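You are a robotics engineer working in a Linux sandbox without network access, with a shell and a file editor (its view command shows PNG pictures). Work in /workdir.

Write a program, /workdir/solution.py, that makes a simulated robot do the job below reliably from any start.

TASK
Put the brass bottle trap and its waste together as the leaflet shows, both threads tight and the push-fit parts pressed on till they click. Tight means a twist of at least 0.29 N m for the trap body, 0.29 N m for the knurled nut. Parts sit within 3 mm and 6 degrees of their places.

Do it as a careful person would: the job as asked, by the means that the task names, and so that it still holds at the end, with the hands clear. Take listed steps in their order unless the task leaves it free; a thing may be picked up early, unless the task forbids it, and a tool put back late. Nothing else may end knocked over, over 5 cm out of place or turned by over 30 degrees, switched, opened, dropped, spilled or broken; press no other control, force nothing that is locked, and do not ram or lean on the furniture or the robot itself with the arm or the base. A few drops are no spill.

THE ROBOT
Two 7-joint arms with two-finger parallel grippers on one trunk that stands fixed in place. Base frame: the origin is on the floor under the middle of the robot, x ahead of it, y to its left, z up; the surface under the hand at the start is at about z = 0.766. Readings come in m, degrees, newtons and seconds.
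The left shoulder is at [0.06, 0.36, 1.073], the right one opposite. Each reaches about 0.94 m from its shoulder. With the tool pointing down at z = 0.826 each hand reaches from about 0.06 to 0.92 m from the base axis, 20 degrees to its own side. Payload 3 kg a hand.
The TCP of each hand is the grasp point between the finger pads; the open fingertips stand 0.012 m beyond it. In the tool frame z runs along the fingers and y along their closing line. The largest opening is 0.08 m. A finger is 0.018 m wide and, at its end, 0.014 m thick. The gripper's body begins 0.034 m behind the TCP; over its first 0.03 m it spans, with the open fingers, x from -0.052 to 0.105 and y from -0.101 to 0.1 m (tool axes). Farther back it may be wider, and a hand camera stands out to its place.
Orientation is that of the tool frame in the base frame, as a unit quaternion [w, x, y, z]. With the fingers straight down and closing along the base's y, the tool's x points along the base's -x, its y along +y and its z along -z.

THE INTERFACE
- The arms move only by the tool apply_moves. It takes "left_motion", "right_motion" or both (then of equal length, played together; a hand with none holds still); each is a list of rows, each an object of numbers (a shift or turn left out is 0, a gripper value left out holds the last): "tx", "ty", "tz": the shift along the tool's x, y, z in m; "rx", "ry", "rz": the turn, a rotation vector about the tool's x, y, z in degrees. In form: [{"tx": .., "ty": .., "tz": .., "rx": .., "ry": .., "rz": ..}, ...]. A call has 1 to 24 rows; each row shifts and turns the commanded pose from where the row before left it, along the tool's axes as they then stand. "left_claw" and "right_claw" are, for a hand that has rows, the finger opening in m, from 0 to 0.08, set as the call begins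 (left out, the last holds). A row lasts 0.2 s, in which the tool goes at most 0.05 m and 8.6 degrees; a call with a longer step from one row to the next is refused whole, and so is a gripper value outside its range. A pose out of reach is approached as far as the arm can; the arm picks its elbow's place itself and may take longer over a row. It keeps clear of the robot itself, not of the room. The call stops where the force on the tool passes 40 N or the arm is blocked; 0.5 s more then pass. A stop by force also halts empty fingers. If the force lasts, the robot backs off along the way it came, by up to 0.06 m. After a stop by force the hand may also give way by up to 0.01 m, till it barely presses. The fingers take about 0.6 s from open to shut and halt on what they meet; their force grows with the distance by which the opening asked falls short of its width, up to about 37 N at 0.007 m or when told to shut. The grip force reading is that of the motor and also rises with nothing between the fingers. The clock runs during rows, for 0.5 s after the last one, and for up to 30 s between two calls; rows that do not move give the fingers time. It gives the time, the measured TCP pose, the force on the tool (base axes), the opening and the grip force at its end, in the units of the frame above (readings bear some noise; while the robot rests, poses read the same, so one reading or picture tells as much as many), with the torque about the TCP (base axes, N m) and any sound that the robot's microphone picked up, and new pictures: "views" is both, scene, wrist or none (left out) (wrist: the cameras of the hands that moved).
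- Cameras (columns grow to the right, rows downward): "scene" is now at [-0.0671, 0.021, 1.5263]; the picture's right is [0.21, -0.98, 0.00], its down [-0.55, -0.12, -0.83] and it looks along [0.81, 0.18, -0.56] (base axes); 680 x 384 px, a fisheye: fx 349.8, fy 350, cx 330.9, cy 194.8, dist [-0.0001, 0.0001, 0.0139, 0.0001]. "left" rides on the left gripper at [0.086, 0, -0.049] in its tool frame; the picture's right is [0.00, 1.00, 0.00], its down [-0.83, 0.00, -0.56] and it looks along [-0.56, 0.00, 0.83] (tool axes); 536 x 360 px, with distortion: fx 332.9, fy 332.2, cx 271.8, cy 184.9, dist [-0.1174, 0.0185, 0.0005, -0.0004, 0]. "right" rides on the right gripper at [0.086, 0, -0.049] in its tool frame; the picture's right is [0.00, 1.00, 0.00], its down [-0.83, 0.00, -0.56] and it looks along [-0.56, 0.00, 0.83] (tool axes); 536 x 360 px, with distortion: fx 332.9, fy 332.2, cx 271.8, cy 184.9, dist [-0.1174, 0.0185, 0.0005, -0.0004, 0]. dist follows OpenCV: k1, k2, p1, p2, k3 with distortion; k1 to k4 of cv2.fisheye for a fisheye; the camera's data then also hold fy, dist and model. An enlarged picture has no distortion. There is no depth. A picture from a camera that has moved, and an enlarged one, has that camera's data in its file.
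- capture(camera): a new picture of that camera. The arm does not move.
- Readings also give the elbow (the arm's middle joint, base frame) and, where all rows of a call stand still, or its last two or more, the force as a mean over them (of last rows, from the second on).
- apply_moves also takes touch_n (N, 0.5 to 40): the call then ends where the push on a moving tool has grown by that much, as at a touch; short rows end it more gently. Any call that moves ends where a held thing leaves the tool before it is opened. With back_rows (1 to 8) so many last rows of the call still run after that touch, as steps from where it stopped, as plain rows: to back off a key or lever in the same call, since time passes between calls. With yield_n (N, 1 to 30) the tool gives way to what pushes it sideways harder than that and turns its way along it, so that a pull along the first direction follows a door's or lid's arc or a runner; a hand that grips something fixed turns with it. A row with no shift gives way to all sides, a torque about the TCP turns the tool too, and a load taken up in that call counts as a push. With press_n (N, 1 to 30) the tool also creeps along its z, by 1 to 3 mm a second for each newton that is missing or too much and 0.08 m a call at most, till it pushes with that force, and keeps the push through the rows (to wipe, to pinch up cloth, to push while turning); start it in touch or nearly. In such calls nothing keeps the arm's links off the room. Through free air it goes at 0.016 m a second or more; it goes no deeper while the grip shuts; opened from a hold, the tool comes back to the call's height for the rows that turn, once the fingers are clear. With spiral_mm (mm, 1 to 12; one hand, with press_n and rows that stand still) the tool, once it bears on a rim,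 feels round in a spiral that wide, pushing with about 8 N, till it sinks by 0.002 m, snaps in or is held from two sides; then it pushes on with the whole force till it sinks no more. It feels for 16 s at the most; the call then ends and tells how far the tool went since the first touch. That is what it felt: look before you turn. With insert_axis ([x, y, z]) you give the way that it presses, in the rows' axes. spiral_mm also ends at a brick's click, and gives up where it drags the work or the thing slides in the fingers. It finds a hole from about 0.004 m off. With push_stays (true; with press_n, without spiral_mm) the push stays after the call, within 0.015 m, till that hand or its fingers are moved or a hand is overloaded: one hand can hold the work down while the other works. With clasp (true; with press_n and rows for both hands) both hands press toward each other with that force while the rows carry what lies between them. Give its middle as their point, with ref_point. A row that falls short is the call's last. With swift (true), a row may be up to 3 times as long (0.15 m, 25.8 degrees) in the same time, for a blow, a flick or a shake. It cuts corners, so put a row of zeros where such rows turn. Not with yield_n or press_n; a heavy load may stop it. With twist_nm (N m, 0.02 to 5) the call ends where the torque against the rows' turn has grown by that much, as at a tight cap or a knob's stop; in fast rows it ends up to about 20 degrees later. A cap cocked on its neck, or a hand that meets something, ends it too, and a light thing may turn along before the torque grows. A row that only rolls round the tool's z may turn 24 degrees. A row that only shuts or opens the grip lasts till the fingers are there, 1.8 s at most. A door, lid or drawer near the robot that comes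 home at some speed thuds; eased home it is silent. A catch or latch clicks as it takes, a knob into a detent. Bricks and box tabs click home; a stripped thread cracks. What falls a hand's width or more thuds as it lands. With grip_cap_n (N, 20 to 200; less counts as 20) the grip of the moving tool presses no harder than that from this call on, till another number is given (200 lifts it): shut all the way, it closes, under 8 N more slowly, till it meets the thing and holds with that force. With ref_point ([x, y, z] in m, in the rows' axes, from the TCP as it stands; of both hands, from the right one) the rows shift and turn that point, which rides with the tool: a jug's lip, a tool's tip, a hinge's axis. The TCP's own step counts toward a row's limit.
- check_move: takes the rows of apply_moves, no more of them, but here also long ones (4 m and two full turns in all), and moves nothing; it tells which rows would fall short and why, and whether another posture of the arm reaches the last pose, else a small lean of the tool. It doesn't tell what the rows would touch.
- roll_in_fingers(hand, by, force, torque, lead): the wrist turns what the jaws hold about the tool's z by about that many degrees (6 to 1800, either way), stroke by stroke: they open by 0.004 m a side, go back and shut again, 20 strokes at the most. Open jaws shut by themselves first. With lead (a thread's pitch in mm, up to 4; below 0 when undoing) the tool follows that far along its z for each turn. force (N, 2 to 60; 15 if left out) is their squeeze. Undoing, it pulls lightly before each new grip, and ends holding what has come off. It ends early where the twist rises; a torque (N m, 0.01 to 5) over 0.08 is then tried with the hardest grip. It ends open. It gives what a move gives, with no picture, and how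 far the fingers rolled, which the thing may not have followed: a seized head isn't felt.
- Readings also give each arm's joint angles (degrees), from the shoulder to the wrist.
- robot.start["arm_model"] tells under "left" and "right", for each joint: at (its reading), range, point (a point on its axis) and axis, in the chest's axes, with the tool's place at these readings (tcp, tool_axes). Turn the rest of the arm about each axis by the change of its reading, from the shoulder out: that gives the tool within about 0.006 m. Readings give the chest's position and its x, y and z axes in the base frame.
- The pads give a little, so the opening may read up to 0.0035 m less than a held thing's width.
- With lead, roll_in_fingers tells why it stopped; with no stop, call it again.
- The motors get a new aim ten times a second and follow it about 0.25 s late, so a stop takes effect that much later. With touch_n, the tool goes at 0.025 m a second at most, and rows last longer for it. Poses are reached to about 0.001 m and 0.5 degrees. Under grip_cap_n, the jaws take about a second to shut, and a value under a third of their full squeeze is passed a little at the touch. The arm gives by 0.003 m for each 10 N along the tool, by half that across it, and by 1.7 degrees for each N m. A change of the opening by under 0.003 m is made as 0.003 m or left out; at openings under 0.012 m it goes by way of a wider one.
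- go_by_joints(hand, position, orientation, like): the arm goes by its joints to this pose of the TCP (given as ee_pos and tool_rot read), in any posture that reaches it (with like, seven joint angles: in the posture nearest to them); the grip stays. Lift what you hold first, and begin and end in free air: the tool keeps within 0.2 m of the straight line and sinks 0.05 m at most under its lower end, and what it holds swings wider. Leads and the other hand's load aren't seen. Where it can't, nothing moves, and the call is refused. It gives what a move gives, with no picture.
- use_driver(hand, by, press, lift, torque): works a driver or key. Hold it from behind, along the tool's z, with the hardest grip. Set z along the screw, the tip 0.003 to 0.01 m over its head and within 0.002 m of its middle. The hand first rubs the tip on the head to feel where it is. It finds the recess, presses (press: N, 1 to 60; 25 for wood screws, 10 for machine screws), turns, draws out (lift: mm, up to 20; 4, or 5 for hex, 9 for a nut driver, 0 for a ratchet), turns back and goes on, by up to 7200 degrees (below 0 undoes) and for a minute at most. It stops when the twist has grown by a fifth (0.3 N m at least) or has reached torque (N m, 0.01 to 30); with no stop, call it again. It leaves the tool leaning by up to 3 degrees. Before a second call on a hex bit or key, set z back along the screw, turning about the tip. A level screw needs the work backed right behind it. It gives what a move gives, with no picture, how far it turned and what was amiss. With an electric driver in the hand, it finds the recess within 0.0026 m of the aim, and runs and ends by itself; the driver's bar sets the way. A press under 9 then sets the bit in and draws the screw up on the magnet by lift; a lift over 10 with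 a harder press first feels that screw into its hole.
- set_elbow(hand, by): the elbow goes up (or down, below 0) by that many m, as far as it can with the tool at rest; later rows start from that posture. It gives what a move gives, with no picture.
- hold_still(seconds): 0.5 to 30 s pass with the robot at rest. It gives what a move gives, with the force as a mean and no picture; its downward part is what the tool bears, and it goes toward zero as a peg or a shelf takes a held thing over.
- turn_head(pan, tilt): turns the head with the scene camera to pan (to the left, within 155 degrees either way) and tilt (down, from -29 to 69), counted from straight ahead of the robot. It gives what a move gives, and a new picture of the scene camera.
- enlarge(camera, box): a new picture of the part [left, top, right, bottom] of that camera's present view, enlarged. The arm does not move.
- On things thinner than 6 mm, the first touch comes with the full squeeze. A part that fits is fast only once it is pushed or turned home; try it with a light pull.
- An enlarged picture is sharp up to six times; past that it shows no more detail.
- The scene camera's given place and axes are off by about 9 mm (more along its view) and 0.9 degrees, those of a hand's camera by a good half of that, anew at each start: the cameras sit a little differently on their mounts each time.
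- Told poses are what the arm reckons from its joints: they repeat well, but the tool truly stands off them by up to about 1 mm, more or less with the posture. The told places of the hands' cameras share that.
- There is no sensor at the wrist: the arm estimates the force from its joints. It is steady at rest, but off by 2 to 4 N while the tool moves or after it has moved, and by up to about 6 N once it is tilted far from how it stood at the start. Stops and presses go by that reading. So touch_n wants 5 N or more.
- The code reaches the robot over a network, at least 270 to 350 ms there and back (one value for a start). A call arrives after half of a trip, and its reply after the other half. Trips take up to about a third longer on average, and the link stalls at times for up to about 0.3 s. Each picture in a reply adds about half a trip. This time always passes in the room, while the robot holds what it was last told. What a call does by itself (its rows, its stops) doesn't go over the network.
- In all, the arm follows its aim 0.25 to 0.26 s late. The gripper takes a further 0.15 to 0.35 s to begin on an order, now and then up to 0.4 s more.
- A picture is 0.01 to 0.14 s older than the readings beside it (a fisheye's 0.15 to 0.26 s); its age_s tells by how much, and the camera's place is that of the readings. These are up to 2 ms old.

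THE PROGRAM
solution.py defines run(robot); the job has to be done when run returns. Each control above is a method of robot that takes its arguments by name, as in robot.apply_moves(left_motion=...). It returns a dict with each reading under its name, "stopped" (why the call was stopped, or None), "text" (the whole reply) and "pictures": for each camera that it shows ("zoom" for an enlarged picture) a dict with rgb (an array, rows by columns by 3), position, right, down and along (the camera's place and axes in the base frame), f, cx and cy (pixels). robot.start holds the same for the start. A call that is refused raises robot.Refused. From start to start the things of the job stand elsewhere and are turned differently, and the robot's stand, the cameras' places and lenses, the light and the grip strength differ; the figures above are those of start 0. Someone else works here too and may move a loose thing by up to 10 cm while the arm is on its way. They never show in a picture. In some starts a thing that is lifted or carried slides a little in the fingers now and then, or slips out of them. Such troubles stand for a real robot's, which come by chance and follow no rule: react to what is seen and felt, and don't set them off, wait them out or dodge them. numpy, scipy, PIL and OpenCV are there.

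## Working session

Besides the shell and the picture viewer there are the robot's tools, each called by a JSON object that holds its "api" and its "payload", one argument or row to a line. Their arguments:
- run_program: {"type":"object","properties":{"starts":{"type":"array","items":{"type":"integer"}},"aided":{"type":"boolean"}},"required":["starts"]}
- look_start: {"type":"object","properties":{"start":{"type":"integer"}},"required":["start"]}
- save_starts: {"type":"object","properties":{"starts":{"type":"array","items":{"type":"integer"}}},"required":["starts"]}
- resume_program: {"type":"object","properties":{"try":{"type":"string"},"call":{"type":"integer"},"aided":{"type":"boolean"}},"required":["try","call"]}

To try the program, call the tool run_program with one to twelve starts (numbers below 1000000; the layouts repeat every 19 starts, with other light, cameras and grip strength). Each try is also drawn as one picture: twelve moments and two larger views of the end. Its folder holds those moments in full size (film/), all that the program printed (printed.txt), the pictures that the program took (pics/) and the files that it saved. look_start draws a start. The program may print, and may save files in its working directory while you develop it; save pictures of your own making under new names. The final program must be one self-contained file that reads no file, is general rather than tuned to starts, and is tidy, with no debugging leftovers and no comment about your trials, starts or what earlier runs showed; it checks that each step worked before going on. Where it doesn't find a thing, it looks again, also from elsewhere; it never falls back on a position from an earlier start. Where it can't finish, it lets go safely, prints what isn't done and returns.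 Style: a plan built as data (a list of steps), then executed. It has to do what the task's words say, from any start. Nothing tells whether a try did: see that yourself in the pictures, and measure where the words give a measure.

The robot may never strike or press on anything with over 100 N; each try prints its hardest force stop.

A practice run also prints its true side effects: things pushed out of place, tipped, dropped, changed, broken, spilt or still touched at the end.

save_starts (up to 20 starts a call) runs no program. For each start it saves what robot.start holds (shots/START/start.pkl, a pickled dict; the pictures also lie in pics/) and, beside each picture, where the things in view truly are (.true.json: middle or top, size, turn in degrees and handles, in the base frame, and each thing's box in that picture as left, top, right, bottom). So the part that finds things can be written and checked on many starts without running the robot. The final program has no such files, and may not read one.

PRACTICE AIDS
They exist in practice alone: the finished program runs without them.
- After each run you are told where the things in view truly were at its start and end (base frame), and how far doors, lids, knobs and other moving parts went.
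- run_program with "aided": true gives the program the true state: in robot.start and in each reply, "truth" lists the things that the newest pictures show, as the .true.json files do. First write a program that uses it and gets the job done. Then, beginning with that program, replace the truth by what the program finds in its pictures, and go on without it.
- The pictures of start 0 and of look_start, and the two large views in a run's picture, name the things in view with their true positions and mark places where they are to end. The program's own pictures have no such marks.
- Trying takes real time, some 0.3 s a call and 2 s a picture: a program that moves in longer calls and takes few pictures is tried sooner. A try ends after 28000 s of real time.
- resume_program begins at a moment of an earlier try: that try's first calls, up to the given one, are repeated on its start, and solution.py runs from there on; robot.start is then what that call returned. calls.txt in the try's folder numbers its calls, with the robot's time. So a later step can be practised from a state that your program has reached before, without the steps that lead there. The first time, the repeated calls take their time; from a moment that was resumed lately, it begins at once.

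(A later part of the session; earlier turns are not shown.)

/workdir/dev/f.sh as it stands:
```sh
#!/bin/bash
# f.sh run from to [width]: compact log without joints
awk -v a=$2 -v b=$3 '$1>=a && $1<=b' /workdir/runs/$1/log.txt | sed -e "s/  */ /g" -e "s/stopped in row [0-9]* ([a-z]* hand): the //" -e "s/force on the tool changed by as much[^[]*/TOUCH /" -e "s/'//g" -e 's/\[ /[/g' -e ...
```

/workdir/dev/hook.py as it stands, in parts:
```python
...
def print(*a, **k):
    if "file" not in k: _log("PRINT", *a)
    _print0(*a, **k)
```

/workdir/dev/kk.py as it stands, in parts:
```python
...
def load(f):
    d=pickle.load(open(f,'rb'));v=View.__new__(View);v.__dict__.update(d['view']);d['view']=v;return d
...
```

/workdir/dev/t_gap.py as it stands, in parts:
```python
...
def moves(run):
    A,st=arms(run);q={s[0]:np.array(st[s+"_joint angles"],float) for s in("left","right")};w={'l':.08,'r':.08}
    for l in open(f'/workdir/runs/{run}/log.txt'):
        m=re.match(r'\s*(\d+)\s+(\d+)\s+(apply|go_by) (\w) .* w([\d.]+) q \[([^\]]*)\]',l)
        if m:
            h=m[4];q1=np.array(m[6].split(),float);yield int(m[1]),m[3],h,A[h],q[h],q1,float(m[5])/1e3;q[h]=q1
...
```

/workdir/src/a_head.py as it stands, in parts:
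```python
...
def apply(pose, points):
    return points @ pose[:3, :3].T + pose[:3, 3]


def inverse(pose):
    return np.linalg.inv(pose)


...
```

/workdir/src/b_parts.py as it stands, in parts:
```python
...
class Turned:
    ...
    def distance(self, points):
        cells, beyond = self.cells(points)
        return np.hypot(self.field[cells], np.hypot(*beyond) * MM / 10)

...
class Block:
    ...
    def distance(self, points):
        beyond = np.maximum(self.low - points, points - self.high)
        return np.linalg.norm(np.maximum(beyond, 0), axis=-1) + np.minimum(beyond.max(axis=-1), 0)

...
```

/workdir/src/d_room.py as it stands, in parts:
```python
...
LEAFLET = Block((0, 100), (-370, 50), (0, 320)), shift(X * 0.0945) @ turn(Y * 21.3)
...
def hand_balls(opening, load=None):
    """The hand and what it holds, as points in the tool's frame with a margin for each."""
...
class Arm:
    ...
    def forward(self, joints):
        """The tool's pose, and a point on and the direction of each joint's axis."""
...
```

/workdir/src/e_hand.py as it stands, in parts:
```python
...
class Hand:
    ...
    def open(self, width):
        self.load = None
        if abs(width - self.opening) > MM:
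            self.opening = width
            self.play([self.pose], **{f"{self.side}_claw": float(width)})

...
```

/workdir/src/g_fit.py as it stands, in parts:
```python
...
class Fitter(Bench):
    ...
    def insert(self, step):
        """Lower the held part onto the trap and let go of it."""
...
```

View /workdir/runs/019_start0/film.png

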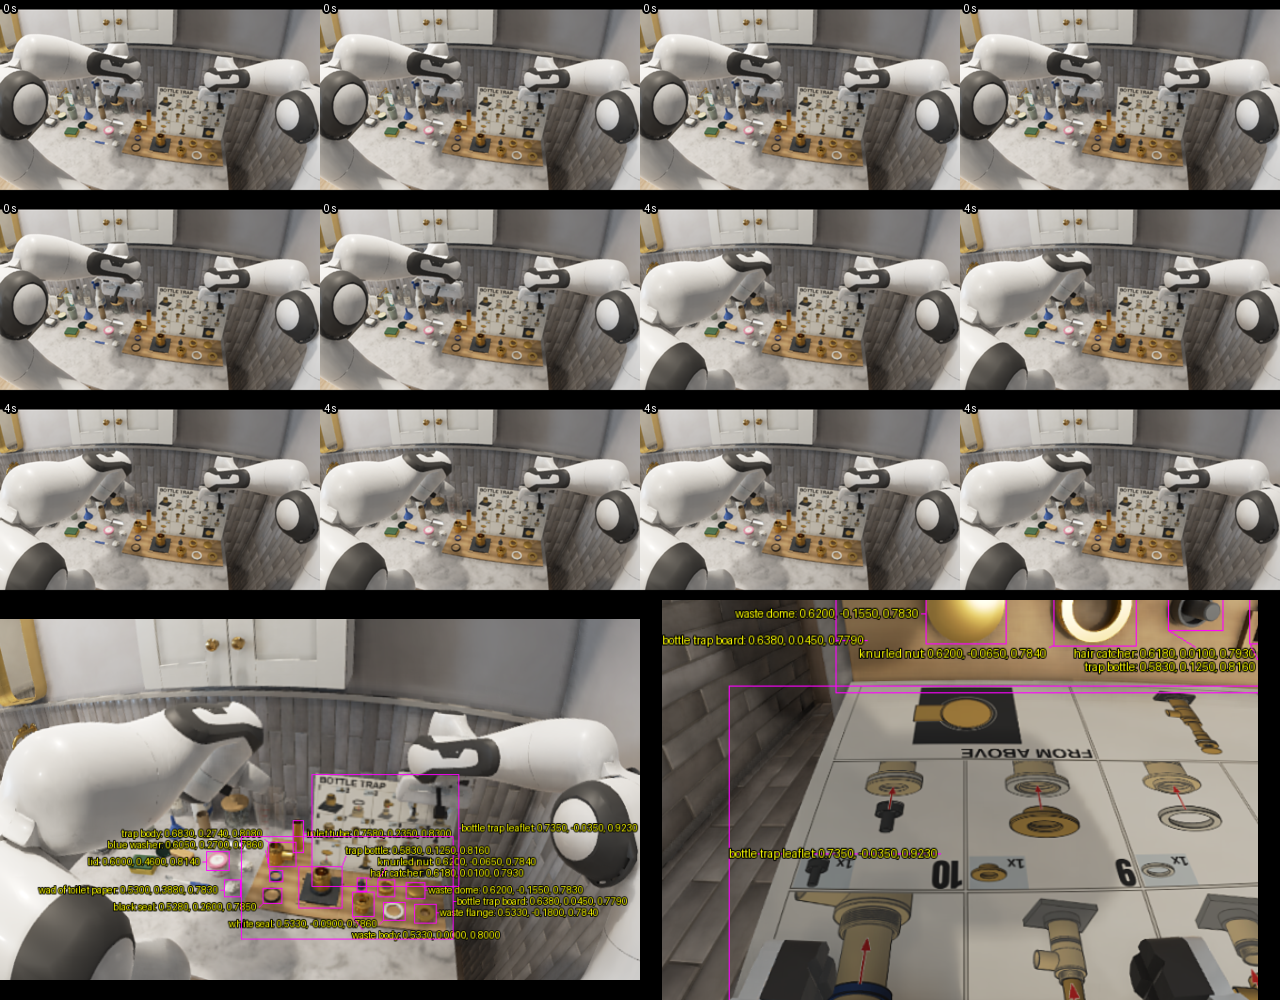

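```bash
cd /workdir; cat > dev/t_gap3.py <<'E'
import sys
sys.path.insert(0,'/workdir/dev')
from t_gap import *
for run,ns in (("018_start1",(132,)),("018_start0",(139,)),("018_start3",(110,)),("018_start9",(136,139)),("018_start12",(111,))):
    kit=pickle.load(open(f'/workdir/runs/{run}/step03.pkl','rb'))['state']['kit']
    for n,kind,h,arm,q0,q1,w in moves(run):
      if n in ns:
        print(run,n,h,q0,q1)
        Q=np.linspace(q0,q1,11);T=arm.forward(Q)[0];pts,mar=hand_balls(w);shape,pose=LEAFLET;inv=inverse(kit@pose)
        for t in T:
            g=shape.distance(apply(inv,apply(t,pts)));cam=pts[:,0]>0.06
            print("   tcp",apply(inverse(kit),t[:3,3])*1e3,"z",t[:3,2],"x",t[:3,0],"gap %.0f cam %.0f"%(g[~cam].min()*1e3,g[cam].min()*1e3))
E
python3 dev/t_gap3.py | sed 's/  */ /g'; python3 - <<'E'
import cv2
a=cv2.imread('/workdir/runs/018_start1/film/02_80s.png');print(a.shape)
b=cv2.imread('/workdir/runs/018_start1/film/07_452s.png');c=cv2.imread('/workdir/runs/018_start1/film/09_733s.png');d=cv2.imread('/workdir/runs/018_start1/film/03_139s.png')
import numpy as np
r=lambda im:cv2.resize(im,None,fx=3,fy=3,interpolation=cv2.INTER_CUBIC)
cv2.imwrite('/workdir/pics/s.png',np.vstack([np.hstack([r(a[40:220,a.shape[1]-240:]),r(b[0:180,190:430])]),np.hstack([r(c[30:210,190:430]),r(d[0:180,170:410])])]))
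E
```

```text
018_start1 132 l [ 12. 13. 17. 114. -5. 53. 10.] [ 12. 18. 8. 117. 81. 2. 93.]
 tcp [ 4.98 3.37 220.89] z [ 0.01 -0. -1. ] x [-0.93 0.37 -0.01] gap 129 cam 225
 tcp [ 15.59 -9.16 222.33] z [ 0.02 -0.14 -0.99] x [-0.99 0.12 -0.04] gap 122 cam 222
 tcp [ 29.71 -16.49 225.87] z [ 0.06 -0.26 -0.96] x [-0.99 -0.15 -0.02] gap 114 cam 214
 tcp [ 46.46 -17.84 230.4 ] z [ 0.11 -0.36 -0.93] x [-0.91 -0.41 0.05] gap 100 cam 194
 tcp [ 64.72 -12.72 234.84] z [ 0.18 -0.43 -0.88] x [-0.76 -0.63 0.15] gap 71 cam 170
 tcp [ 83.15 -1.05 238.23] z [ 0.26 -0.48 -0.84] x [-0.56 -0.78 0.28] gap 45 cam 143
 tcp [100.33 16.9 239.76] z [ 0.35 -0.5 -0.79] x [-0.3 -0.86 0.41] gap 26 cam 115
 tcp [114.82 40.47 238.83] z [ 0.44 -0.49 -0.75] x [-0.03 -0.85 0.53] gap 28 cam 89
 tcp [125.28 68.67 235.11] z [ 0.52 -0.45 -0.73] x [ 0.24 -0.74 0.63] gap 34 cam 67
 tcp [130.57 100.2 228.47] z [ 0.59 -0.38 -0.71] x [ 0.47 -0.56 0.69] gap 57 cam 48
 tcp [129.8 133.55 219.08] z [ 0.64 -0.3 -0.71] x [ 0.64 -0.31 0.71] gap 64 cam 61
018_start0 139 l [ 17. 10. 7. 119. -2. 52. 26.] [ 3. 16. 12. 120. 83. 6. 87.]
 tcp [ -1.33 4.75 209.6 ] z [-0.01 0.01 -1. ] x [-1. -0.02 0.01] gap 133 cam 237
 tcp [ 10.67 -6.15 211.04] z [ 0.01 -0.12 -0.99] x [-0.97 -0.23 0.02] gap 122 cam 223
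 tcp [ 25.51 -12.06 214.5 ] z [ 0.05 -0.24 -0.97] x [-0.9 -0.44 0.06] gap 103 cam 204
 tcp [ 42.32 -12.32 218.98] z [ 0.11 -0.34 -0.94] x [-0.77 -0.63 0.14] gap 78 cam 182
 tcp [ 60.02 -6.58 223.49] z [ 0.18 -0.41 -0.89] x [-0.59 -0.77 0.23] gap 56 cam 158
 tcp [ 77.42 5.16 227.12] z [ 0.26 -0.46 -0.85] x [-0.38 -0.86 0.34] gap 37 cam 133
 tcp [ 93.25 22.53 229.09] z [ 0.35 -0.48 -0.81] x [-0.15 -0.88 0.45] gap 27 cam 109
 tcp [106.29 44.83 228.78] z [ 0.43 -0.47 -0.77] x [ 0.08 -0.83 0.56] gap 34 cam 86
 tcp [115.41 71.05 225.78] z [ 0.51 -0.44 -0.74] x [ 0.31 -0.71 0.63] gap 41 cam 66
 tcp [119.71 99.93 219.91] z [ 0.58 -0.38 -0.72] x [ 0.5 -0.53 0.68] gap 63 cam 51
 tcp [118.49 130.02 211.22] z [ 0.63 -0.31 -0.71] x [ 0.64 -0.31 0.7 ] gap 69 cam 64
018_start3 110 r [ -3. -53. -10. 161. -9. 72. -6.] [ 46. 44. -5. 74. -48. 55. -86.]
 tcp [-250.98 -408.8 302.84] z [-0.01 -0.01 -1. ] x [-1. 0. 0.01] gap 401 cam 505
 tcp [-199.37 -406.65 328.73] z [ 0. -0.1 -1. ] x [-0.97 -0.23 0.02] gap 362 cam 466
 tcp [-142.15 -392.67 348.12] z [ 0.03 -0.19 -0.98] x [-0.89 -0.45 0.06] gap 315 cam 412
 tcp [ -82.49 -365.44 360.11] z [ 0.07 -0.26 -0.96] x [-0.75 -0.65 0.12] gap 246 cam 349
 tcp [ -23.92 -324.43 363.96] z [ 0.13 -0.33 -0.93] x [-0.56 -0.8 0.2 ] gap 189 cam 283
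 tcp [ 29.88 -270.02 359.17] z [ 0.2 -0.38 -0.9 ] x [-0.34 -0.89 0.3 ] gap 140 cam 222
 tcp [ 75.32 -203.56 345.5 ] z [ 0.28 -0.41 -0.87] x [-0.09 -0.91 0.4 ] gap 93 cam 168
 tcp [ 109.23 -127.29 322.98] z [ 0.37 -0.42 -0.83] x [ 0.15 -0.85 0.5 ] gap 54 cam 122
 tcp [129. -44.25 291.98] z [ 0.46 -0.41 -0.79] x [ 0.36 -0.72 0.59] gap 26 cam 81
 tcp [132.85 41.97 253.18] z [ 0.55 -0.37 -0.75] x [ 0.54 -0.53 0.65] gap 26 cam 50
 tcp [119.94 127.45 207.52] z [ 0.63 -0.31 -0.71] x [ 0.65 -0.29 0.7 ] gap 64 cam 61
018_start9 136 l [19. 30. 6. 92. -4. 58. 6.] [ 14. 44. -5. 74. 16. 50. -43.]
 tcp [ 3.86 7. 191.45] z [ 0.01 0. -1. ] x [-0.94 0.35 -0. ] gap 121 cam 217
 tcp [ 19.28 16.19 189.78] z [ 0.02 -0.02 -1. ] x [-0.92 0.38 -0.02] gap 106 cam 200
 tcp [ 34.55 26.02 188.21] z [ 0.03 -0.05 -1. ] x [-0.91 0.42 -0.05] gap 92 cam 184
 tcp [ 49.61 36.47 186.73] z [ 0.04 -0.07 -1. ] x [-0.89 0.46 -0.07] gap 79 cam 170
 tcp [ 64.43 47.51 185.37] z [ 0.06 -0.1 -0.99] x [-0.87 0.49 -0.1 ] gap 66 cam 157
 tcp [ 78.95 59.1 184.12] z [ 0.08 -0.12 -0.99] x [-0.84 0.52 -0.13] gap 54 cam 148
 tcp [ 93.14 71.2 183. ] z [ 0.1 -0.14 -0.99] x [-0.82 0.56 -0.16] gap 45 cam 141
 tcp [106.96 83.77 182.01] z [ 0.12 -0.15 -0.98] x [-0.79 0.59 -0.19] gap 41 cam 136
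 tcp [120.37 96.76 181.16] z [ 0.14 -0.17 -0.98] x [-0.76 0.62 -0.22] gap 40 cam 134
 tcp [133.34 110.12 180.46] z [ 0.17 -0.18 -0.97] x [-0.72 0.65 -0.24] gap 41 cam 134
 tcp [145.85 123.8 179.9 ] z [ 0.19 -0.19 -0.96] x [-0.68 0.68 -0.27] gap 44 cam 137
018_start9 139 l [ 14. 44. -5. 74. 16. 50. -43.] [ -14. 41. 24. 104. -24. -5. -181.]
 tcp [145.85 123.8 179.9 ] z [ 0.19 -0.19 -0.96] x [-0.68 0.68 -0.27] gap 44 cam 137
 tcp [150.24 140.33 168.13] z [ 0.24 -0.16 -0.96] x [-0.48 0.84 -0.26] gap 55 cam 154
 tcp [153.14 153.54 158.35] z [ 0.29 -0.14 -0.95] x [-0.24 0.95 -0.22] gap 66 cam 171
 tcp [154.68 163.34 150.62] z [ 0.34 -0.13 -0.93] x [ 0.01 0.99 -0.13] gap 71 cam 183
 tcp [154.88 169.69 144.99] z [ 0.38 -0.12 -0.92] x [ 0.26 0.96 -0.02] gap 77 cam 183
 tcp [153.74 172.63 141.53] z [ 0.43 -0.13 -0.89] x [0.49 0.87 0.11] gap 59 cam 174
 tcp [151.18 172.28 140.29] z [ 0.48 -0.14 -0.87] x [0.67 0.7 0.26] gap 40 cam 159
 tcp [147.06 168.84 141.33] z [ 0.53 -0.16 -0.83] x [0.78 0.48 0.4 ] gap 35 cam 139
 tcp [141.22 162.57 144.7 ] z [ 0.57 -0.19 -0.8 ] x [0.82 0.23 0.53] gap 38 cam 115
 tcp [133.44 153.82 150.42] z [ 0.61 -0.24 -0.75] x [ 0.77 -0.04 0.64] gap 60 cam 88
 tcp [123.52 142.99 158.5 ] z [ 0.65 -0.28 -0.7 ] x [ 0.64 -0.29 0.71] gap 61 cam 59
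018_start12 111 l [26. 25. -7. 96. 3. 59. 42.] [ -32. 39. 41. 105. -35. 3. -178.]
 tcp [ 3.91 7.79 217.29] z [ 0.01 0.01 -1. ] x [-0.91 -0.41 -0.01] gap 119 cam 223
 tcp [ 22.86 25.24 201.16] z [ 0.06 0.01 -1. ] x [-1. -0.02 -0.06] gap 113 cam 212
 tcp [ 39.97 41.06 187.49] z [ 0.12 0. -0.99] x [-0.92 0.37 -0.11] gap 93 cam 184
 tcp [ 55.39 55.15 176.7 ] z [ 0.18 -0.01 -0.98] x [-0.7 0.7 -0.14] gap 70 cam 158
 tcp [ 69.29 67.53 169.26] z [ 0.25 -0.04 -0.97] x [-0.37 0.92 -0.13] gap 43 cam 138
 tcp [ 81.8 78.37 165.66] z [ 0.31 -0.07 -0.95] x [ 0.02 1. -0.07] gap 18 cam 120
 tcp [ 93.02 87.98 166.43] z [ 0.37 -0.11 -0.92] x [0.39 0.92 0.05] gap 20 cam 105
 tcp [102.97 96.82 172.03] z [ 0.44 -0.15 -0.88] x [0.68 0.71 0.21] gap 27 cam 90
 tcp [111.57 105.44 182.87] z [ 0.51 -0.2 -0.84] x [0.82 0.4 0.41] gap 37 cam 76
 tcp [118.58 114.47 199.2 ] z [ 0.58 -0.26 -0.77] x [0.81 0.04 0.59] gap 49 cam 61
 tcp [123.65 124.57 221.15] z [ 0.65 -0.31 -0.7 ] x [ 0.63 -0.3 0.72] gap 64 cam 62
(400, 640, 3)
```

View /workdir/pics/s.png

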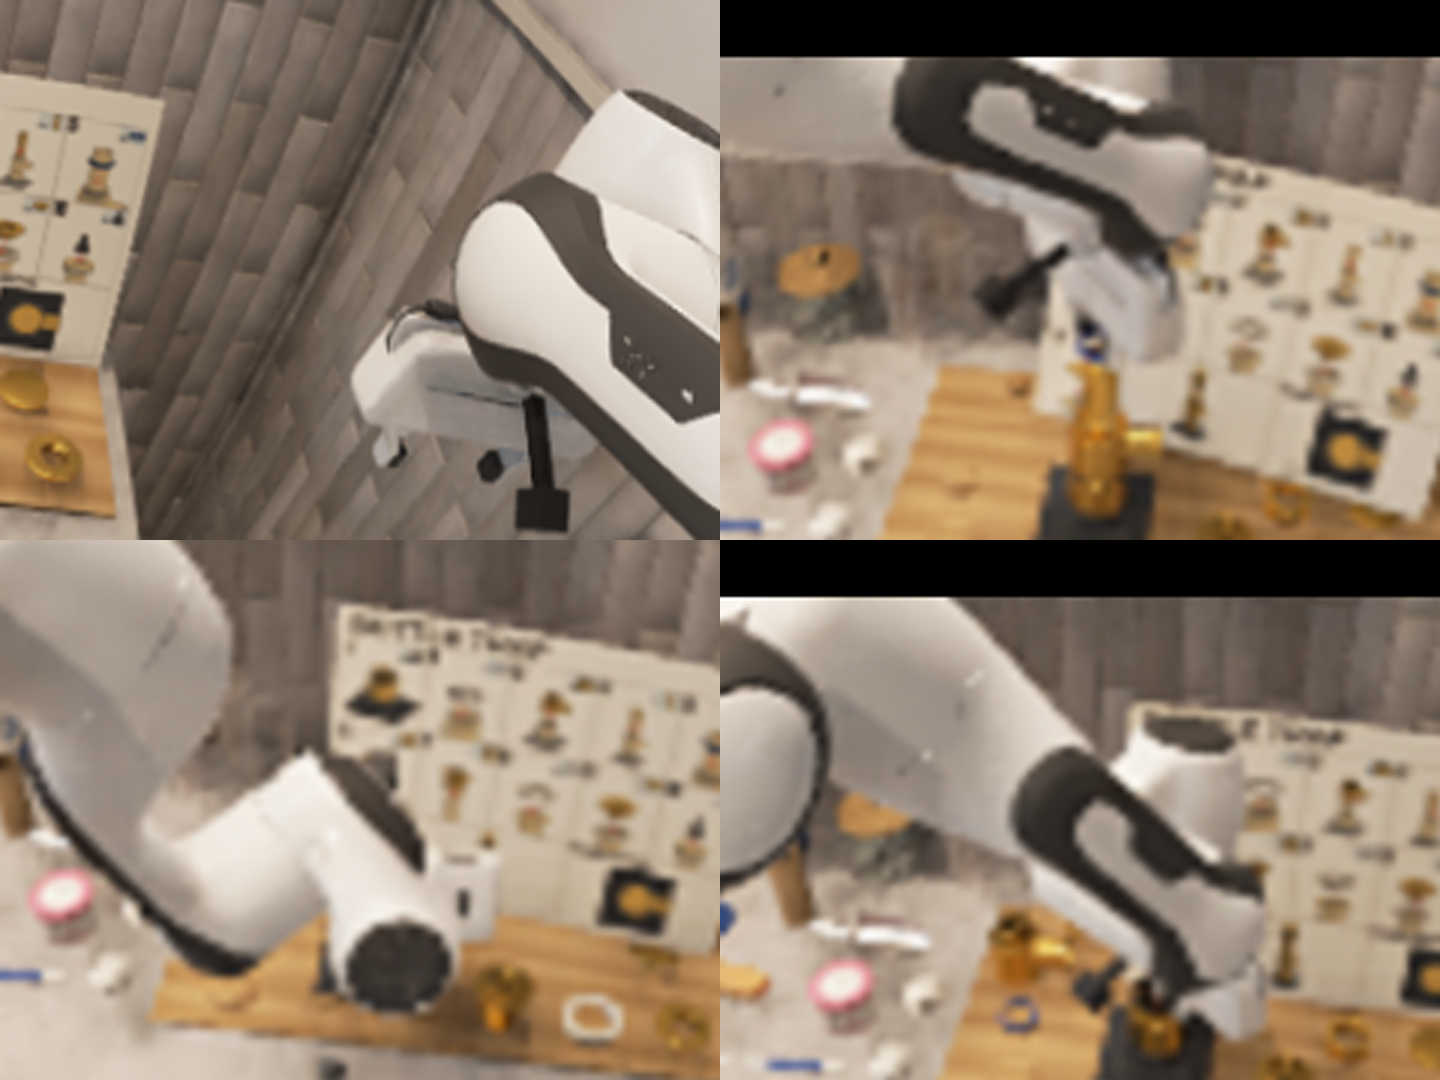

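```bash
cd /workdir; grep -h -B1 "go_by.*\(stopped\|left the tool\|leant\)" runs/*/log.txt | cut -c1-330 | head -30; grep -l "go_by" runs/*/printed.txt | head; python3 - <<'E'
import sys
sys.path.insert(0,'/workdir/dev')
from t_gap import *
rows=[]
for run in ("018_start0","018_start1","018_start3","018_start9","018_start12","018_start2"):
    t={int(l.split()[0]):float(l.split()[1]) for l in open(f'/workdir/runs/{run}/calls.txt')}
    kinds={int(l.split()[0]):l.split()[3] for l in open(f'/workdir/runs/{run}/calls.txt')}
    for n,kind,h,arm,q0,q1,w in moves(run):
        if kind=="go_by" and kinds[n-1]=="apply_moves" and t[n]-t[n-1]<9:
            Q=np.linspace(q0,q1,30);T=arm.forward(Q)[0];L=np.linalg.norm(np.diff(T[:,:3,3],axis=0),axis=1).sum()
            rows.append((abs(q1-q0).max(),L*1e3,t[n]-t[n-1],abs(q1-q0).argmax(),n,int(run[9:])))
for r in sorted(rows)[::2]: print("dq %.0f path %.0f t %.1f j%d n%d s%d"%r, end=" | ")
E
```

```text
dq 2 path 4 t 1.1 j3 n198 s2 | dq 3 path 15 t 1.3 j2 n230 s2 | dq 19 path 141 t 2.3 j3 n45 s0 | dq 21 path 149 t 1.8 j3 n45 s12 | dq 22 path 148 t 1.7 j3 n45 s1 | dq 23 path 140 t 1.8 j3 n45 s9 | dq 25 path 198 t 1.9 j6 n216 s9 | dq 28 path 199 t 1.9 j6 n209 s1 | dq 31 path 145 t 1.9 j3 n308 s0 | dq 31 path 190 t 2.5 j6 n302 s2 | dq 32 path 149 t 1.9 j3 n315 s9 | dq 36 path 192 t 2.0 j6 n74 s2 | dq 36 path 214 t 1.9 j6 n81 s0 | dq 37 path 301 t 2.8 j6 n371 s12 | dq 38 path 346 t 2.1 j3 n382 s12 | dq 40 path 221 t 2.2 j3 n340 s1 | dq 43 path 65 t 2.2 j4 n160 s0 | dq 44 path 155 t 2.1 j6 n209 s12 | dq 46 path 172 t 2.4 j3 n234 s12 | dq 46 path 221 t 2.4 j3 n337 s0 | dq 52 path 64 t 2.2 j4 n168 s9 | dq 59 path 78 t 2.5 j4 n189 s12 | dq 66 path 338 t 3.0 j3 n360 s9 | dq 70 path 462 t 3.0 j1 n28 s2 | dq 76 path 241 t 2.7 j6 n202 s3 | dq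 81 path 138 t 2.9 j6 n188 s9 | dq 81 path 614 t 3.3 j1 n28 s3 | dq 82 path 196 t 3.0 j6 n61 s2 | dq 83 path 85 t 2.9 j4 n175 s3 | dq 84 path 588 t 3.8 j2 n361 s0 | dq 86 path 243 t 3.0 j4 n132 s1 | dq 87 path 77 t 3.1 j6 n196 s9 | dq 88 path 564 t 3.8 j1 n390 s9 | dq 97 path 40 t 3.2 j6 n192 s3 | dq 101 path 215 t 3.4 j4 n211 s3 | dq 109 path 291 t 4.1 j6 n177 s12 | dq 111 path 618 t 4.1 j3 n301 s1 | dq 112 path 904 t 4.1 j1 n364 s3 | dq 114 path 257 t 4.1 j6 n158 s9 | dq 114 path 646 t 4.4 j6 n173 s2 | dq 127 path 446 t 5.2 j6 n150 s0 | dq 134 path 460 t 5.4 j6 n148 s1 | dq 153 path 339 t 4.6 j4 n222 s2 | dq 153 path 341 t 4.6 j4 n190 s2 | dq 220 path 208 t 6.2 j6 n111 s12 | 
```

```bash
cd /workdir; python3 - <<'E'
import pickle,glob,json,numpy as np,collections
D=collections.defaultdict(set)
def add(truth,B=None):
    b=[t for t in truth if t["name"]=="bottle trap board"]
    if B is None:
        if not b: return
        B=np.array(b[0]["centre"][:2])-[0.055,-0.08]
    for t in truth:
        c=np.array(t["centre"][:2])-B
        if c[0]>0.19 or c[1]>0.2: D[t["name"]].add((int(round(c[0]*200)*5),int(round(c[1]*200)*5),tuple(round((z-.775)*1e3) for z in t.get("foot_top_z",[0,0])),tuple(round(s*1e3) for s in t.get("size",[]))))
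for f in glob.glob("runs/018*/k*.pkl"):
    add(pickle.load(open(f,"rb"))["truth"] or [])
for f in glob.glob("shots/*/pics/*.true.json"):
    j=json.load(open(f)); add(j if isinstance(j,list) else j.get("things",[]))
for k,v in D.items(): print(k,sorted(v)[:6])
E
ls shots/0 shots/0/pics; head -c 600 shots/0/pics/000_scene.true.json
```

```text
wad of toilet paper [(-55, 265, (-14, 31), (52, 38, 37)), (-50, 265, (-14, 31), (52, 38, 37)), (40, 255, (-17, 37), (47, 46, 40))]
tooth glass [(290, 55, (-9, 83), (80, 78, 92)), (295, 55, (-9, 83), (80, 78, 92))]
lid [(15, 335, (34, 44), (72, 72, 10)), (20, 335, (34, 44), (72, 72, 10))]
measuring jug [(270, 220, (-9, 136), (173, 120, 145))]
bud vase [(305, -55, (-9, 141), (69, 69, 150)), (310, -55, (-9, 141), (69, 69, 150))]
face cream jar [(15, 335, (-9, 40), (64, 64, 49))]
toothbrush [(-65, 405, (-9, 8), (190, 15, 17)), (-60, 405, (-9, 8), (190, 15, 17))]
sponge [(-45, 605, (-775, -775), ())]
top centre drawer [(-130, 275, (-775, -775), ())]
salts scoop [(130, 355, (-9, 21), (149, 49, 30))]
shots/0:
pics
start.pkl

shots/0/pics:
000_left.json
000_left.png
000_left.true.json
000_right.json
000_right.png
000_right.true.json
000_scene.json
000_scene.png
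000_scene.true.json
{"time_s": 0.0, "things": [{"name": "black seal", "centre": [0.528, 0.26, 0.785], "size": [0.053, 0.053, 0.005], "yaw": -90.0, "tilt": 0, "foot_top_z": [0.783, 0.788], "box": [279, 286, 299, 302]}, {"name": "inlet tube", "centre": [0.758, 0.235, 0.83], "size": [0.031, 0.031, 0.11], "yaw": -90.0, "tilt": 0, "foot_top_z": [0.775, 0.885], "box": [311, 214, 322, 248]}, {"name": "blue washer", "centre": [0.605, 0.27, 0.786], "size": [0.039, 0.039, 0.007], "yaw": -90.0, "tilt": 0, "foot_top_z": [0.783, 0.79], "box": [286, 267, 300, 279]}, {"name": "white seal", "centre": [0.533, -0.09, 0.786], "size
```

```bash
cd /workdir; python3 - <<'E'
import pickle,glob,json,numpy as np,collections
D=collections.defaultdict(set)
for s in sorted(glob.glob("shots/*"),key=lambda s:int(s.split('/')[1])):
    T=[]
    for f in glob.glob(s+"/pics/*.true.json"): T+=json.load(open(f))["things"]
    b=[t for t in T if t["name"]=="bottle trap board"] 
    if not b: print("no board",s); continue
    B=np.array(b[0]["centre"][:2])-[0.055,-0.08]
    for t in T:
        c=np.array(t["centre"][:2])-B
        if c[0]>0.19 or 0.2<c[1]<0.5: D[t["name"]].add((int(round(c[0]*200)*5),int(round(c[1]*200)*5),t.get("yaw"),tuple(round((z-.775)*1e3) for z in t.get("foot_top_z",[0,0])),tuple(round(s*1e3) for s in t.get("size",[]))))
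for k,v in D.items(): print(k,sorted(v)[:5])
E
python3 - <<'E'
import cv2,numpy as np,pickle
ims=[pickle.load(open(f'/workdir/runs/018_start{s}/k{n:04d}_survey.pkl','rb'))['view']['rgb'] for s,n in ((12,30),(9,30))]
cv2.imwrite('/workdir/pics/s.png',np.vstack([cv2.resize(i,(1100,int(1100*i.shape[0]/i.shape[1])),interpolation=cv2.INTER_CUBIC) for i in ims])[...,::-1])
E
```

```text
no board shots/1
no board shots/3
no board shots/4
no board shots/5
no board shots/6
no board shots/7
no board shots/9
no board shots/11
no board shots/13
no board shots/14
no board shots/15
no board shots/16
no board shots/17
no board shots/18
no board shots/19
no board shots/20
no board shots/21
no board shots/39
no board shots/40
no board shots/1008
no board shots/1009
lid [(15, 335, -90.0, (34, 44), (72, 72, 10))]
wad of toilet paper [(-55, 265, 8.0, (-14, 31), (52, 38, 37)), (40, 255, 121.0, (-17, 37), (47, 46, 40))]
face cream jar [(15, 335, -90.0, (-9, 40), (64, 64, 49))]
```

View /workdir/pics/s.png

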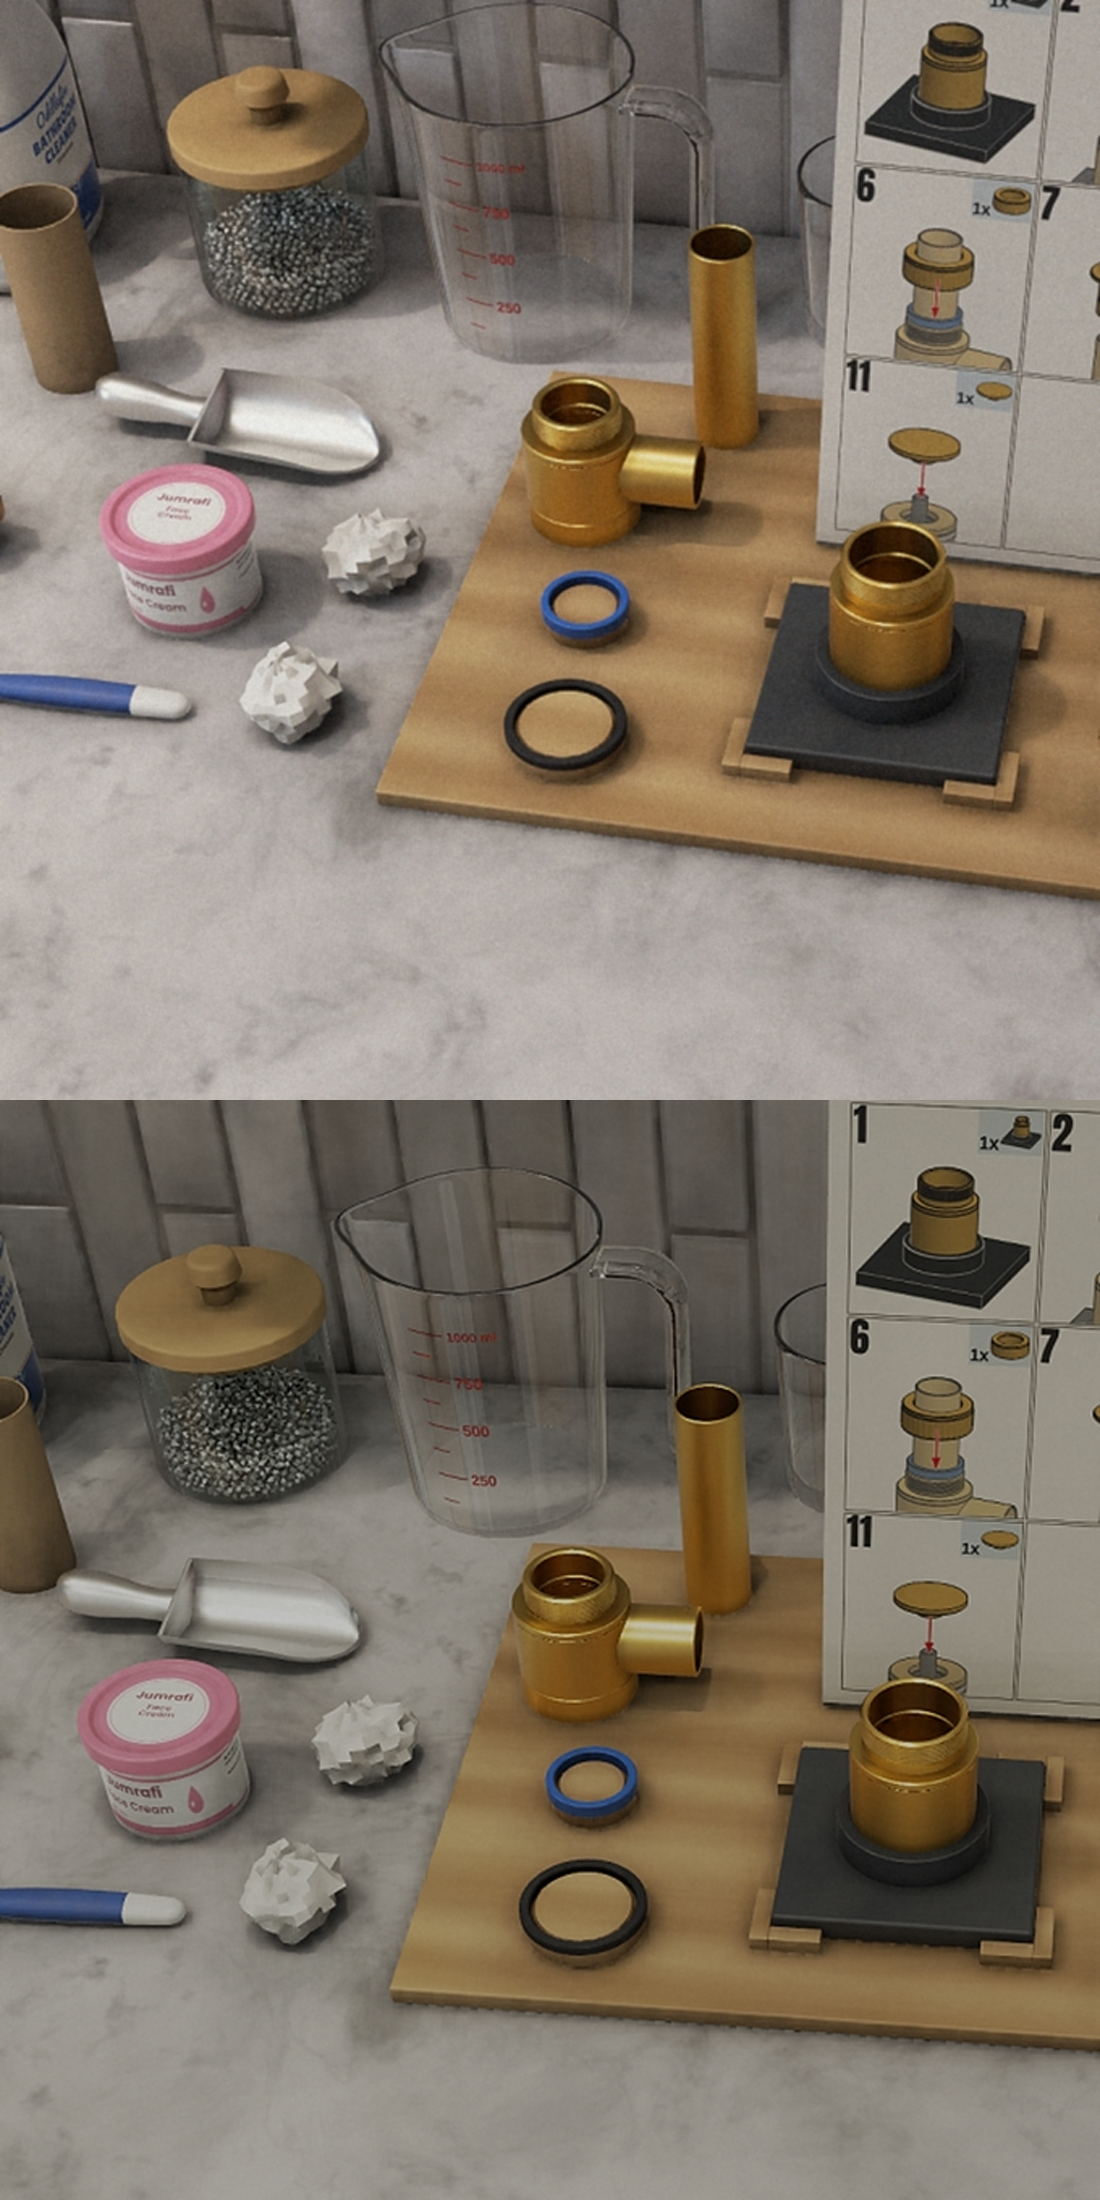

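```bash
cd /workdir; dev/f.sh 018_start2 146 173 270; echo ...; dev/f.sh 018_start2 236 272 270 | grep -v " go_by\| r [0-9] \["
```

```text
146 359 LOCATE bottle 0.58 kit [583.82 124.93 774. ] moved [-0.52 -0.4 ] fine [-0.31 -0.19] TRUE [0.583 0.125 0.816] yaw -91.0 tilt 0 z [0.775 0.858]
146 359 INSPECT trap body 0.62 0.61 0.60 0.61 mid [585.47 124.86 877.04] lean 0.0 head -88.8 foot 844.0 height 70.0 TRUE [0.584 0.109 0.879] yaw -88.0 tilt 0 z [0.846 0.912]
146 359 ===== 6 put the inlet tube on the trap body cpu 221 real 1162
147 380 go_by l 0 [329.2 430.4 1080.3] y0.0 l0.1 F [3.1 -2.4 -0.7] w50.4  
148 384 go_by r 0 [353.3 89.6 854.2] y-179.5 l22.3 F [0.1 -0.6 0.3] w80.1  
149 386 r 1 {_claw: 0.0454} [353.6 89.3 854.5] y-179.5 l22.3 F [0.4 -0.6 0.3] w45.1  
150 386 EXAMINE inlet tube 0.83 0.83 mid [427.72 87.44 780.7 ] lean 90.0 head 0.4 foot 780.7 TRUE [0.428 0.088 0.782] yaw -88.0 tilt 90 z [0.766 0.797]
151 388 r 1 [366.4 87.3 819.7] y-179.5 l22.1 F [-0.6 0.0 -0.3] w45.1  
152 388 EXAMINE inlet tube 0.84 0.84 mid [428.48 87.26 780.7 ] lean 90.0 head 0.5 foot 780.7 TRUE [0.428 0.088 0.782] yaw -88.0 tilt 90 z [0.766 0.797]
153 390 r 1 [368. 86.7 819.6] y-179.7 l22.0 F [-0.3 0.2 -0.5] w45.1  
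154 393 r 11 {touch_n: 7} [383.9 87.5 781. ] y-179.7 l22.0 F [0.0 -2.1 1.2] w45.1  
155 395 r 1 {cap: 200 _claw: 0.0} [383.9 87.4 780.8] y-179.7 l22.0 F [0.0 -2.1 1.1] w31.2  
156 397 r 3 [383.4 86.8 810.4] y-179.8 l21.9 F [-1.2 -0.6 0.0] w31.2  
157 400 r 3 [303.7 85.3 810.4] y-179.7 l21.9 F [0.0 -1.9 -0.5] w31.2  
158 405 go_by r 0 [504. 124.3 1045.8] y110.7 l67.7 F [0.8 -2.3 2.3] w31.2  
159 406 r 2 [584.3 124.5 1045.9] y110.8 l68.1 F [0.6 -1.4 3.7] w31.2  
160 406 LOCATE trap body 0.00 kit [583.82 124.93 774. ] moved [0. 0.] fine [0. 0.] TRUE [0.584 0.109 0.879] yaw -88.0 tilt 0 z [0.846 0.912]
160 406 LINEUP inlet tube 0.79 0.00 0.00 in-hand change [-0.19 1.45 -0. ] foot [-0.9 1.14 0. ] [-0.3 0.74 1.94] mid [584.09 126.05 1000.9 ] lean 0.8 head 112.8 foot 945.9 TRUE [0.585 0.124 1.001] yaw -70.0 tilt 0 z [0.946 1.056]
161 408 r 3 [583.8 123. 1013.9] y110.6 l67.9 F [-0.6 -1.3 3.8] w31.2  
162 410 r 24 {touch_n: 8} [584. 123.2 1011.6] y110.6 l67.8 F [0.4 -1.1 5.1] w31.2  force on the tool changed by as muc 
163 412 r 24 {touch_n: 8} [583.9 123.2 1011.6] y110.6 l67.8 F [0.6 -1.2 5.1] w31.2  force on the tool changed by as muc 
164 413 r 1 [582.9 123.1 1013.8] y110.6 l67.9 F [0.3 -1.1 3.5] w31.2  
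165 416 r 1 [583. 123.2 1042.6] y110.6 l67.8 F [0.8 -2.0 2.7] w31.2  
166 417 go_by r 0 [583.8 123.1 1046.3] y108.8 l67.9 F [0.8 -1.2 3.2] w31.2  
167 417 LOCATE trap body 0.00 kit [583.82 124.93 774. ] moved [0. 0.] fine [0. 0.] TRUE [0.584 0.109 0.879] yaw -88.0 tilt 0 z [0.846 0.912]
167 417 LINEUP inlet tube 0.79 0.18 0.19 in-hand change [-0.05 -0.12 0. ] foot [-0.12 -0.02 0. ] [0.1 0.08 0.1 ] mid [584.01 124.48 1001.3 ] lean 0.3 head 110.8 foot 946.3 TRUE [0.584 0.123 1.002] yaw -71.0 tilt 1 z [0.946 1.057]
168 419 r 3 [583.6 123.3 1013.8] y108.8 l67.9 F [0.6 -1.1 3.7] w31.2  
169 421 r 24 {touch_n: 8} [583.6 123.5 1011.3] y108.8 l67.9 F [0.3 -1.4 4.9] w31.2  force on the tool changed by as muc 
170 423 r 24 {touch_n: 8} [583.5 123.5 1011.3] y108.8 l67.8 F [-0.4 -1.9 5.4] w31.2  force on the tool changed by as muc 
171 433 r 3 {press_n: 10 spiral_mm: 3} [583. 126.7 967. ] y108.6 l69.2 F [0.5 -2.2 5.5] w31.2  stopped in row 3 (right hand): it sank and bears again or is held fro [the right tool went since the first touch: [-0.0004 0.0031 -0.0441]]
171 433 PRINT Trying to put the inlet tube on the trap body: the right hand was stopped: stopped in row 3 (right hand): it sank and bears again or is held from two sides; the commanded pose is now the measured one
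172 436 r 2 [582.6 126.8 1027.1] y108.7 l69.2 F [-0.1 -1.8 3.4] w31.2  
173 440 go_by r 0 [330.2 -429.7 1080. ] y0.0 l0.3 F [-0.6 -0.9 0.5] w31.2  
...
240 616 r 22 {touch_n: 7} [383.4 87.7 780.7] y179.7 l22.3 F [0.0 -1.7 -0.1] w31.2  force on the tool changed by as mu 
241 618 r 2 {touch_n: 7} [383.4 87.7 780.7] y179.7 l22.3 F [0.1 -1.8 0.2] w31.2  force on the tool changed by as muc 
242 620 r 1 {_claw: 0.0404} [383.3 87.4 780.9] y179.8 l22.3 F [0.1 -0.8 -0.8] w40.3  
245 634 r 1 {_claw: 0.0454} [353.8 87.1 854.6] y179.8 l21.9 F [0.3 0.3 1.4] w45.1  
246 634 EXAMINE inlet tube 0.85 0.84 mid [427.47 86.41 780.7 ] lean 90.0 head -0.9 foot 780.7 TRUE [0.428 0.087 0.782] yaw 112.0 tilt 90 z [0.766 0.797]
248 636 EXAMINE inlet tube 0.84 0.83 mid [428.23 86.37 780.7 ] lean 90.0 head -0.7 foot 780.7 TRUE [0.428 0.087 0.782] yaw 112.0 tilt 90 z [0.766 0.797]
250 641 r 11 {touch_n: 7} [383.6 87.3 780.8] y179.3 l21.9 F [0.3 -1.0 2.7] w45.1  
251 643 r 1 {cap: 200 _claw: 0.0} [383.5 87.3 780.8] y179.3 l22.0 F [-0.4 -1.0 1.5] w31.2  
256 654 LOCATE trap body 0.00 kit [583.82 124.93 774. ] moved [0. 0.] fine [0. 0.] TRUE [0.584 0.109 0.879] yaw -88.0 tilt 0 z [0.846 0.912]
256 654 LINEUP inlet tube 0.79 0.00 0.00 in-hand change [-0.3 0.67 0. ] foot [-1.1 0.66 0.01] [0. 0.83 1.87] mid [583.49 125.45 1000.6 ] lean 0.9 head 112.5 foot 945.6 TRUE [0.584 0.124 1.001] yaw -69.0 tilt 0 z [0.946 1.056]
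258 662 r 24 {touch_n: 8} [583.1 124.6 967.9] y110.5 l67.6 F [-0.6 -1.5 8.3] w31.2  
259 663 r 1 {touch_n: 8} [583.1 124.4 967.9] y110.5 l67.6 F [-1.0 -0.4 11.3] w31.2  
260 666 r 1 {_claw: 0.0404} [583. 124.5 967.9] y110.6 l67.6 F [0.3 -1.3 5.0] w40.3  
264 674 LOCATE trap body 0.58 kit [584.76 125.7 774. ] moved [0.95 0.77] fine [0.36 0.45] TRUE [0.584 0.109 0.879] yaw -88.0 tilt 0 z [0.846 0.912]
264 674 INSPECT inlet tube 0.72 0.74 0.73 0.70 mid [590.91 124.61 911.83] lean 0.0 head 112.4 foot 856.8 height 82.8 TRUE [0.584 0.125 0.923] yaw -70.0 tilt 0 z [0.868 0.978]
266 684 r 1 {_claw: 0.018} [584.5 125.6 1034.9] y90.6 l0.1 F [-0.3 -1.3 1.1] w18.3  
267 684 LOCATE trap body 0.55 kit [583.34 125.3 774. ] moved [-1.43 -0.4 ] fine [-0.18 -0.12] TRUE [0.584 0.109 0.879] yaw -88.0 tilt 0 z [0.846 0.912]
269 691 r 20 {touch_n: 12} [583.3 125.7 990.5] y90.6 l0.2 F [0.6 -0.4 1.7] w18.3  force on the tool changed by as mu 
271 693 PRESSED inlet tube True
272 693 LOCATE trap body 0.52 kit [583.18 125.26 774. ] moved [-0.16 -0.04] fine [-0.08 0. ] TRUE [0.584 0.109 0.879] yaw -88.0 tilt 0 z [0.846 0.912]
272 693 INSPECT inlet tube 0.70 0.66 0.73 0.45 mid [584.03 128.18 917.29] lean 0.0 head 112.4 foot 862.3 height 88.3 TRUE [0.584 0.125 0.923] yaw -70.0 tilt 0 z [0.868 0.978]
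272 693 ===== 7 put the blue washer on the inlet tube cpu 304 real 1930
```

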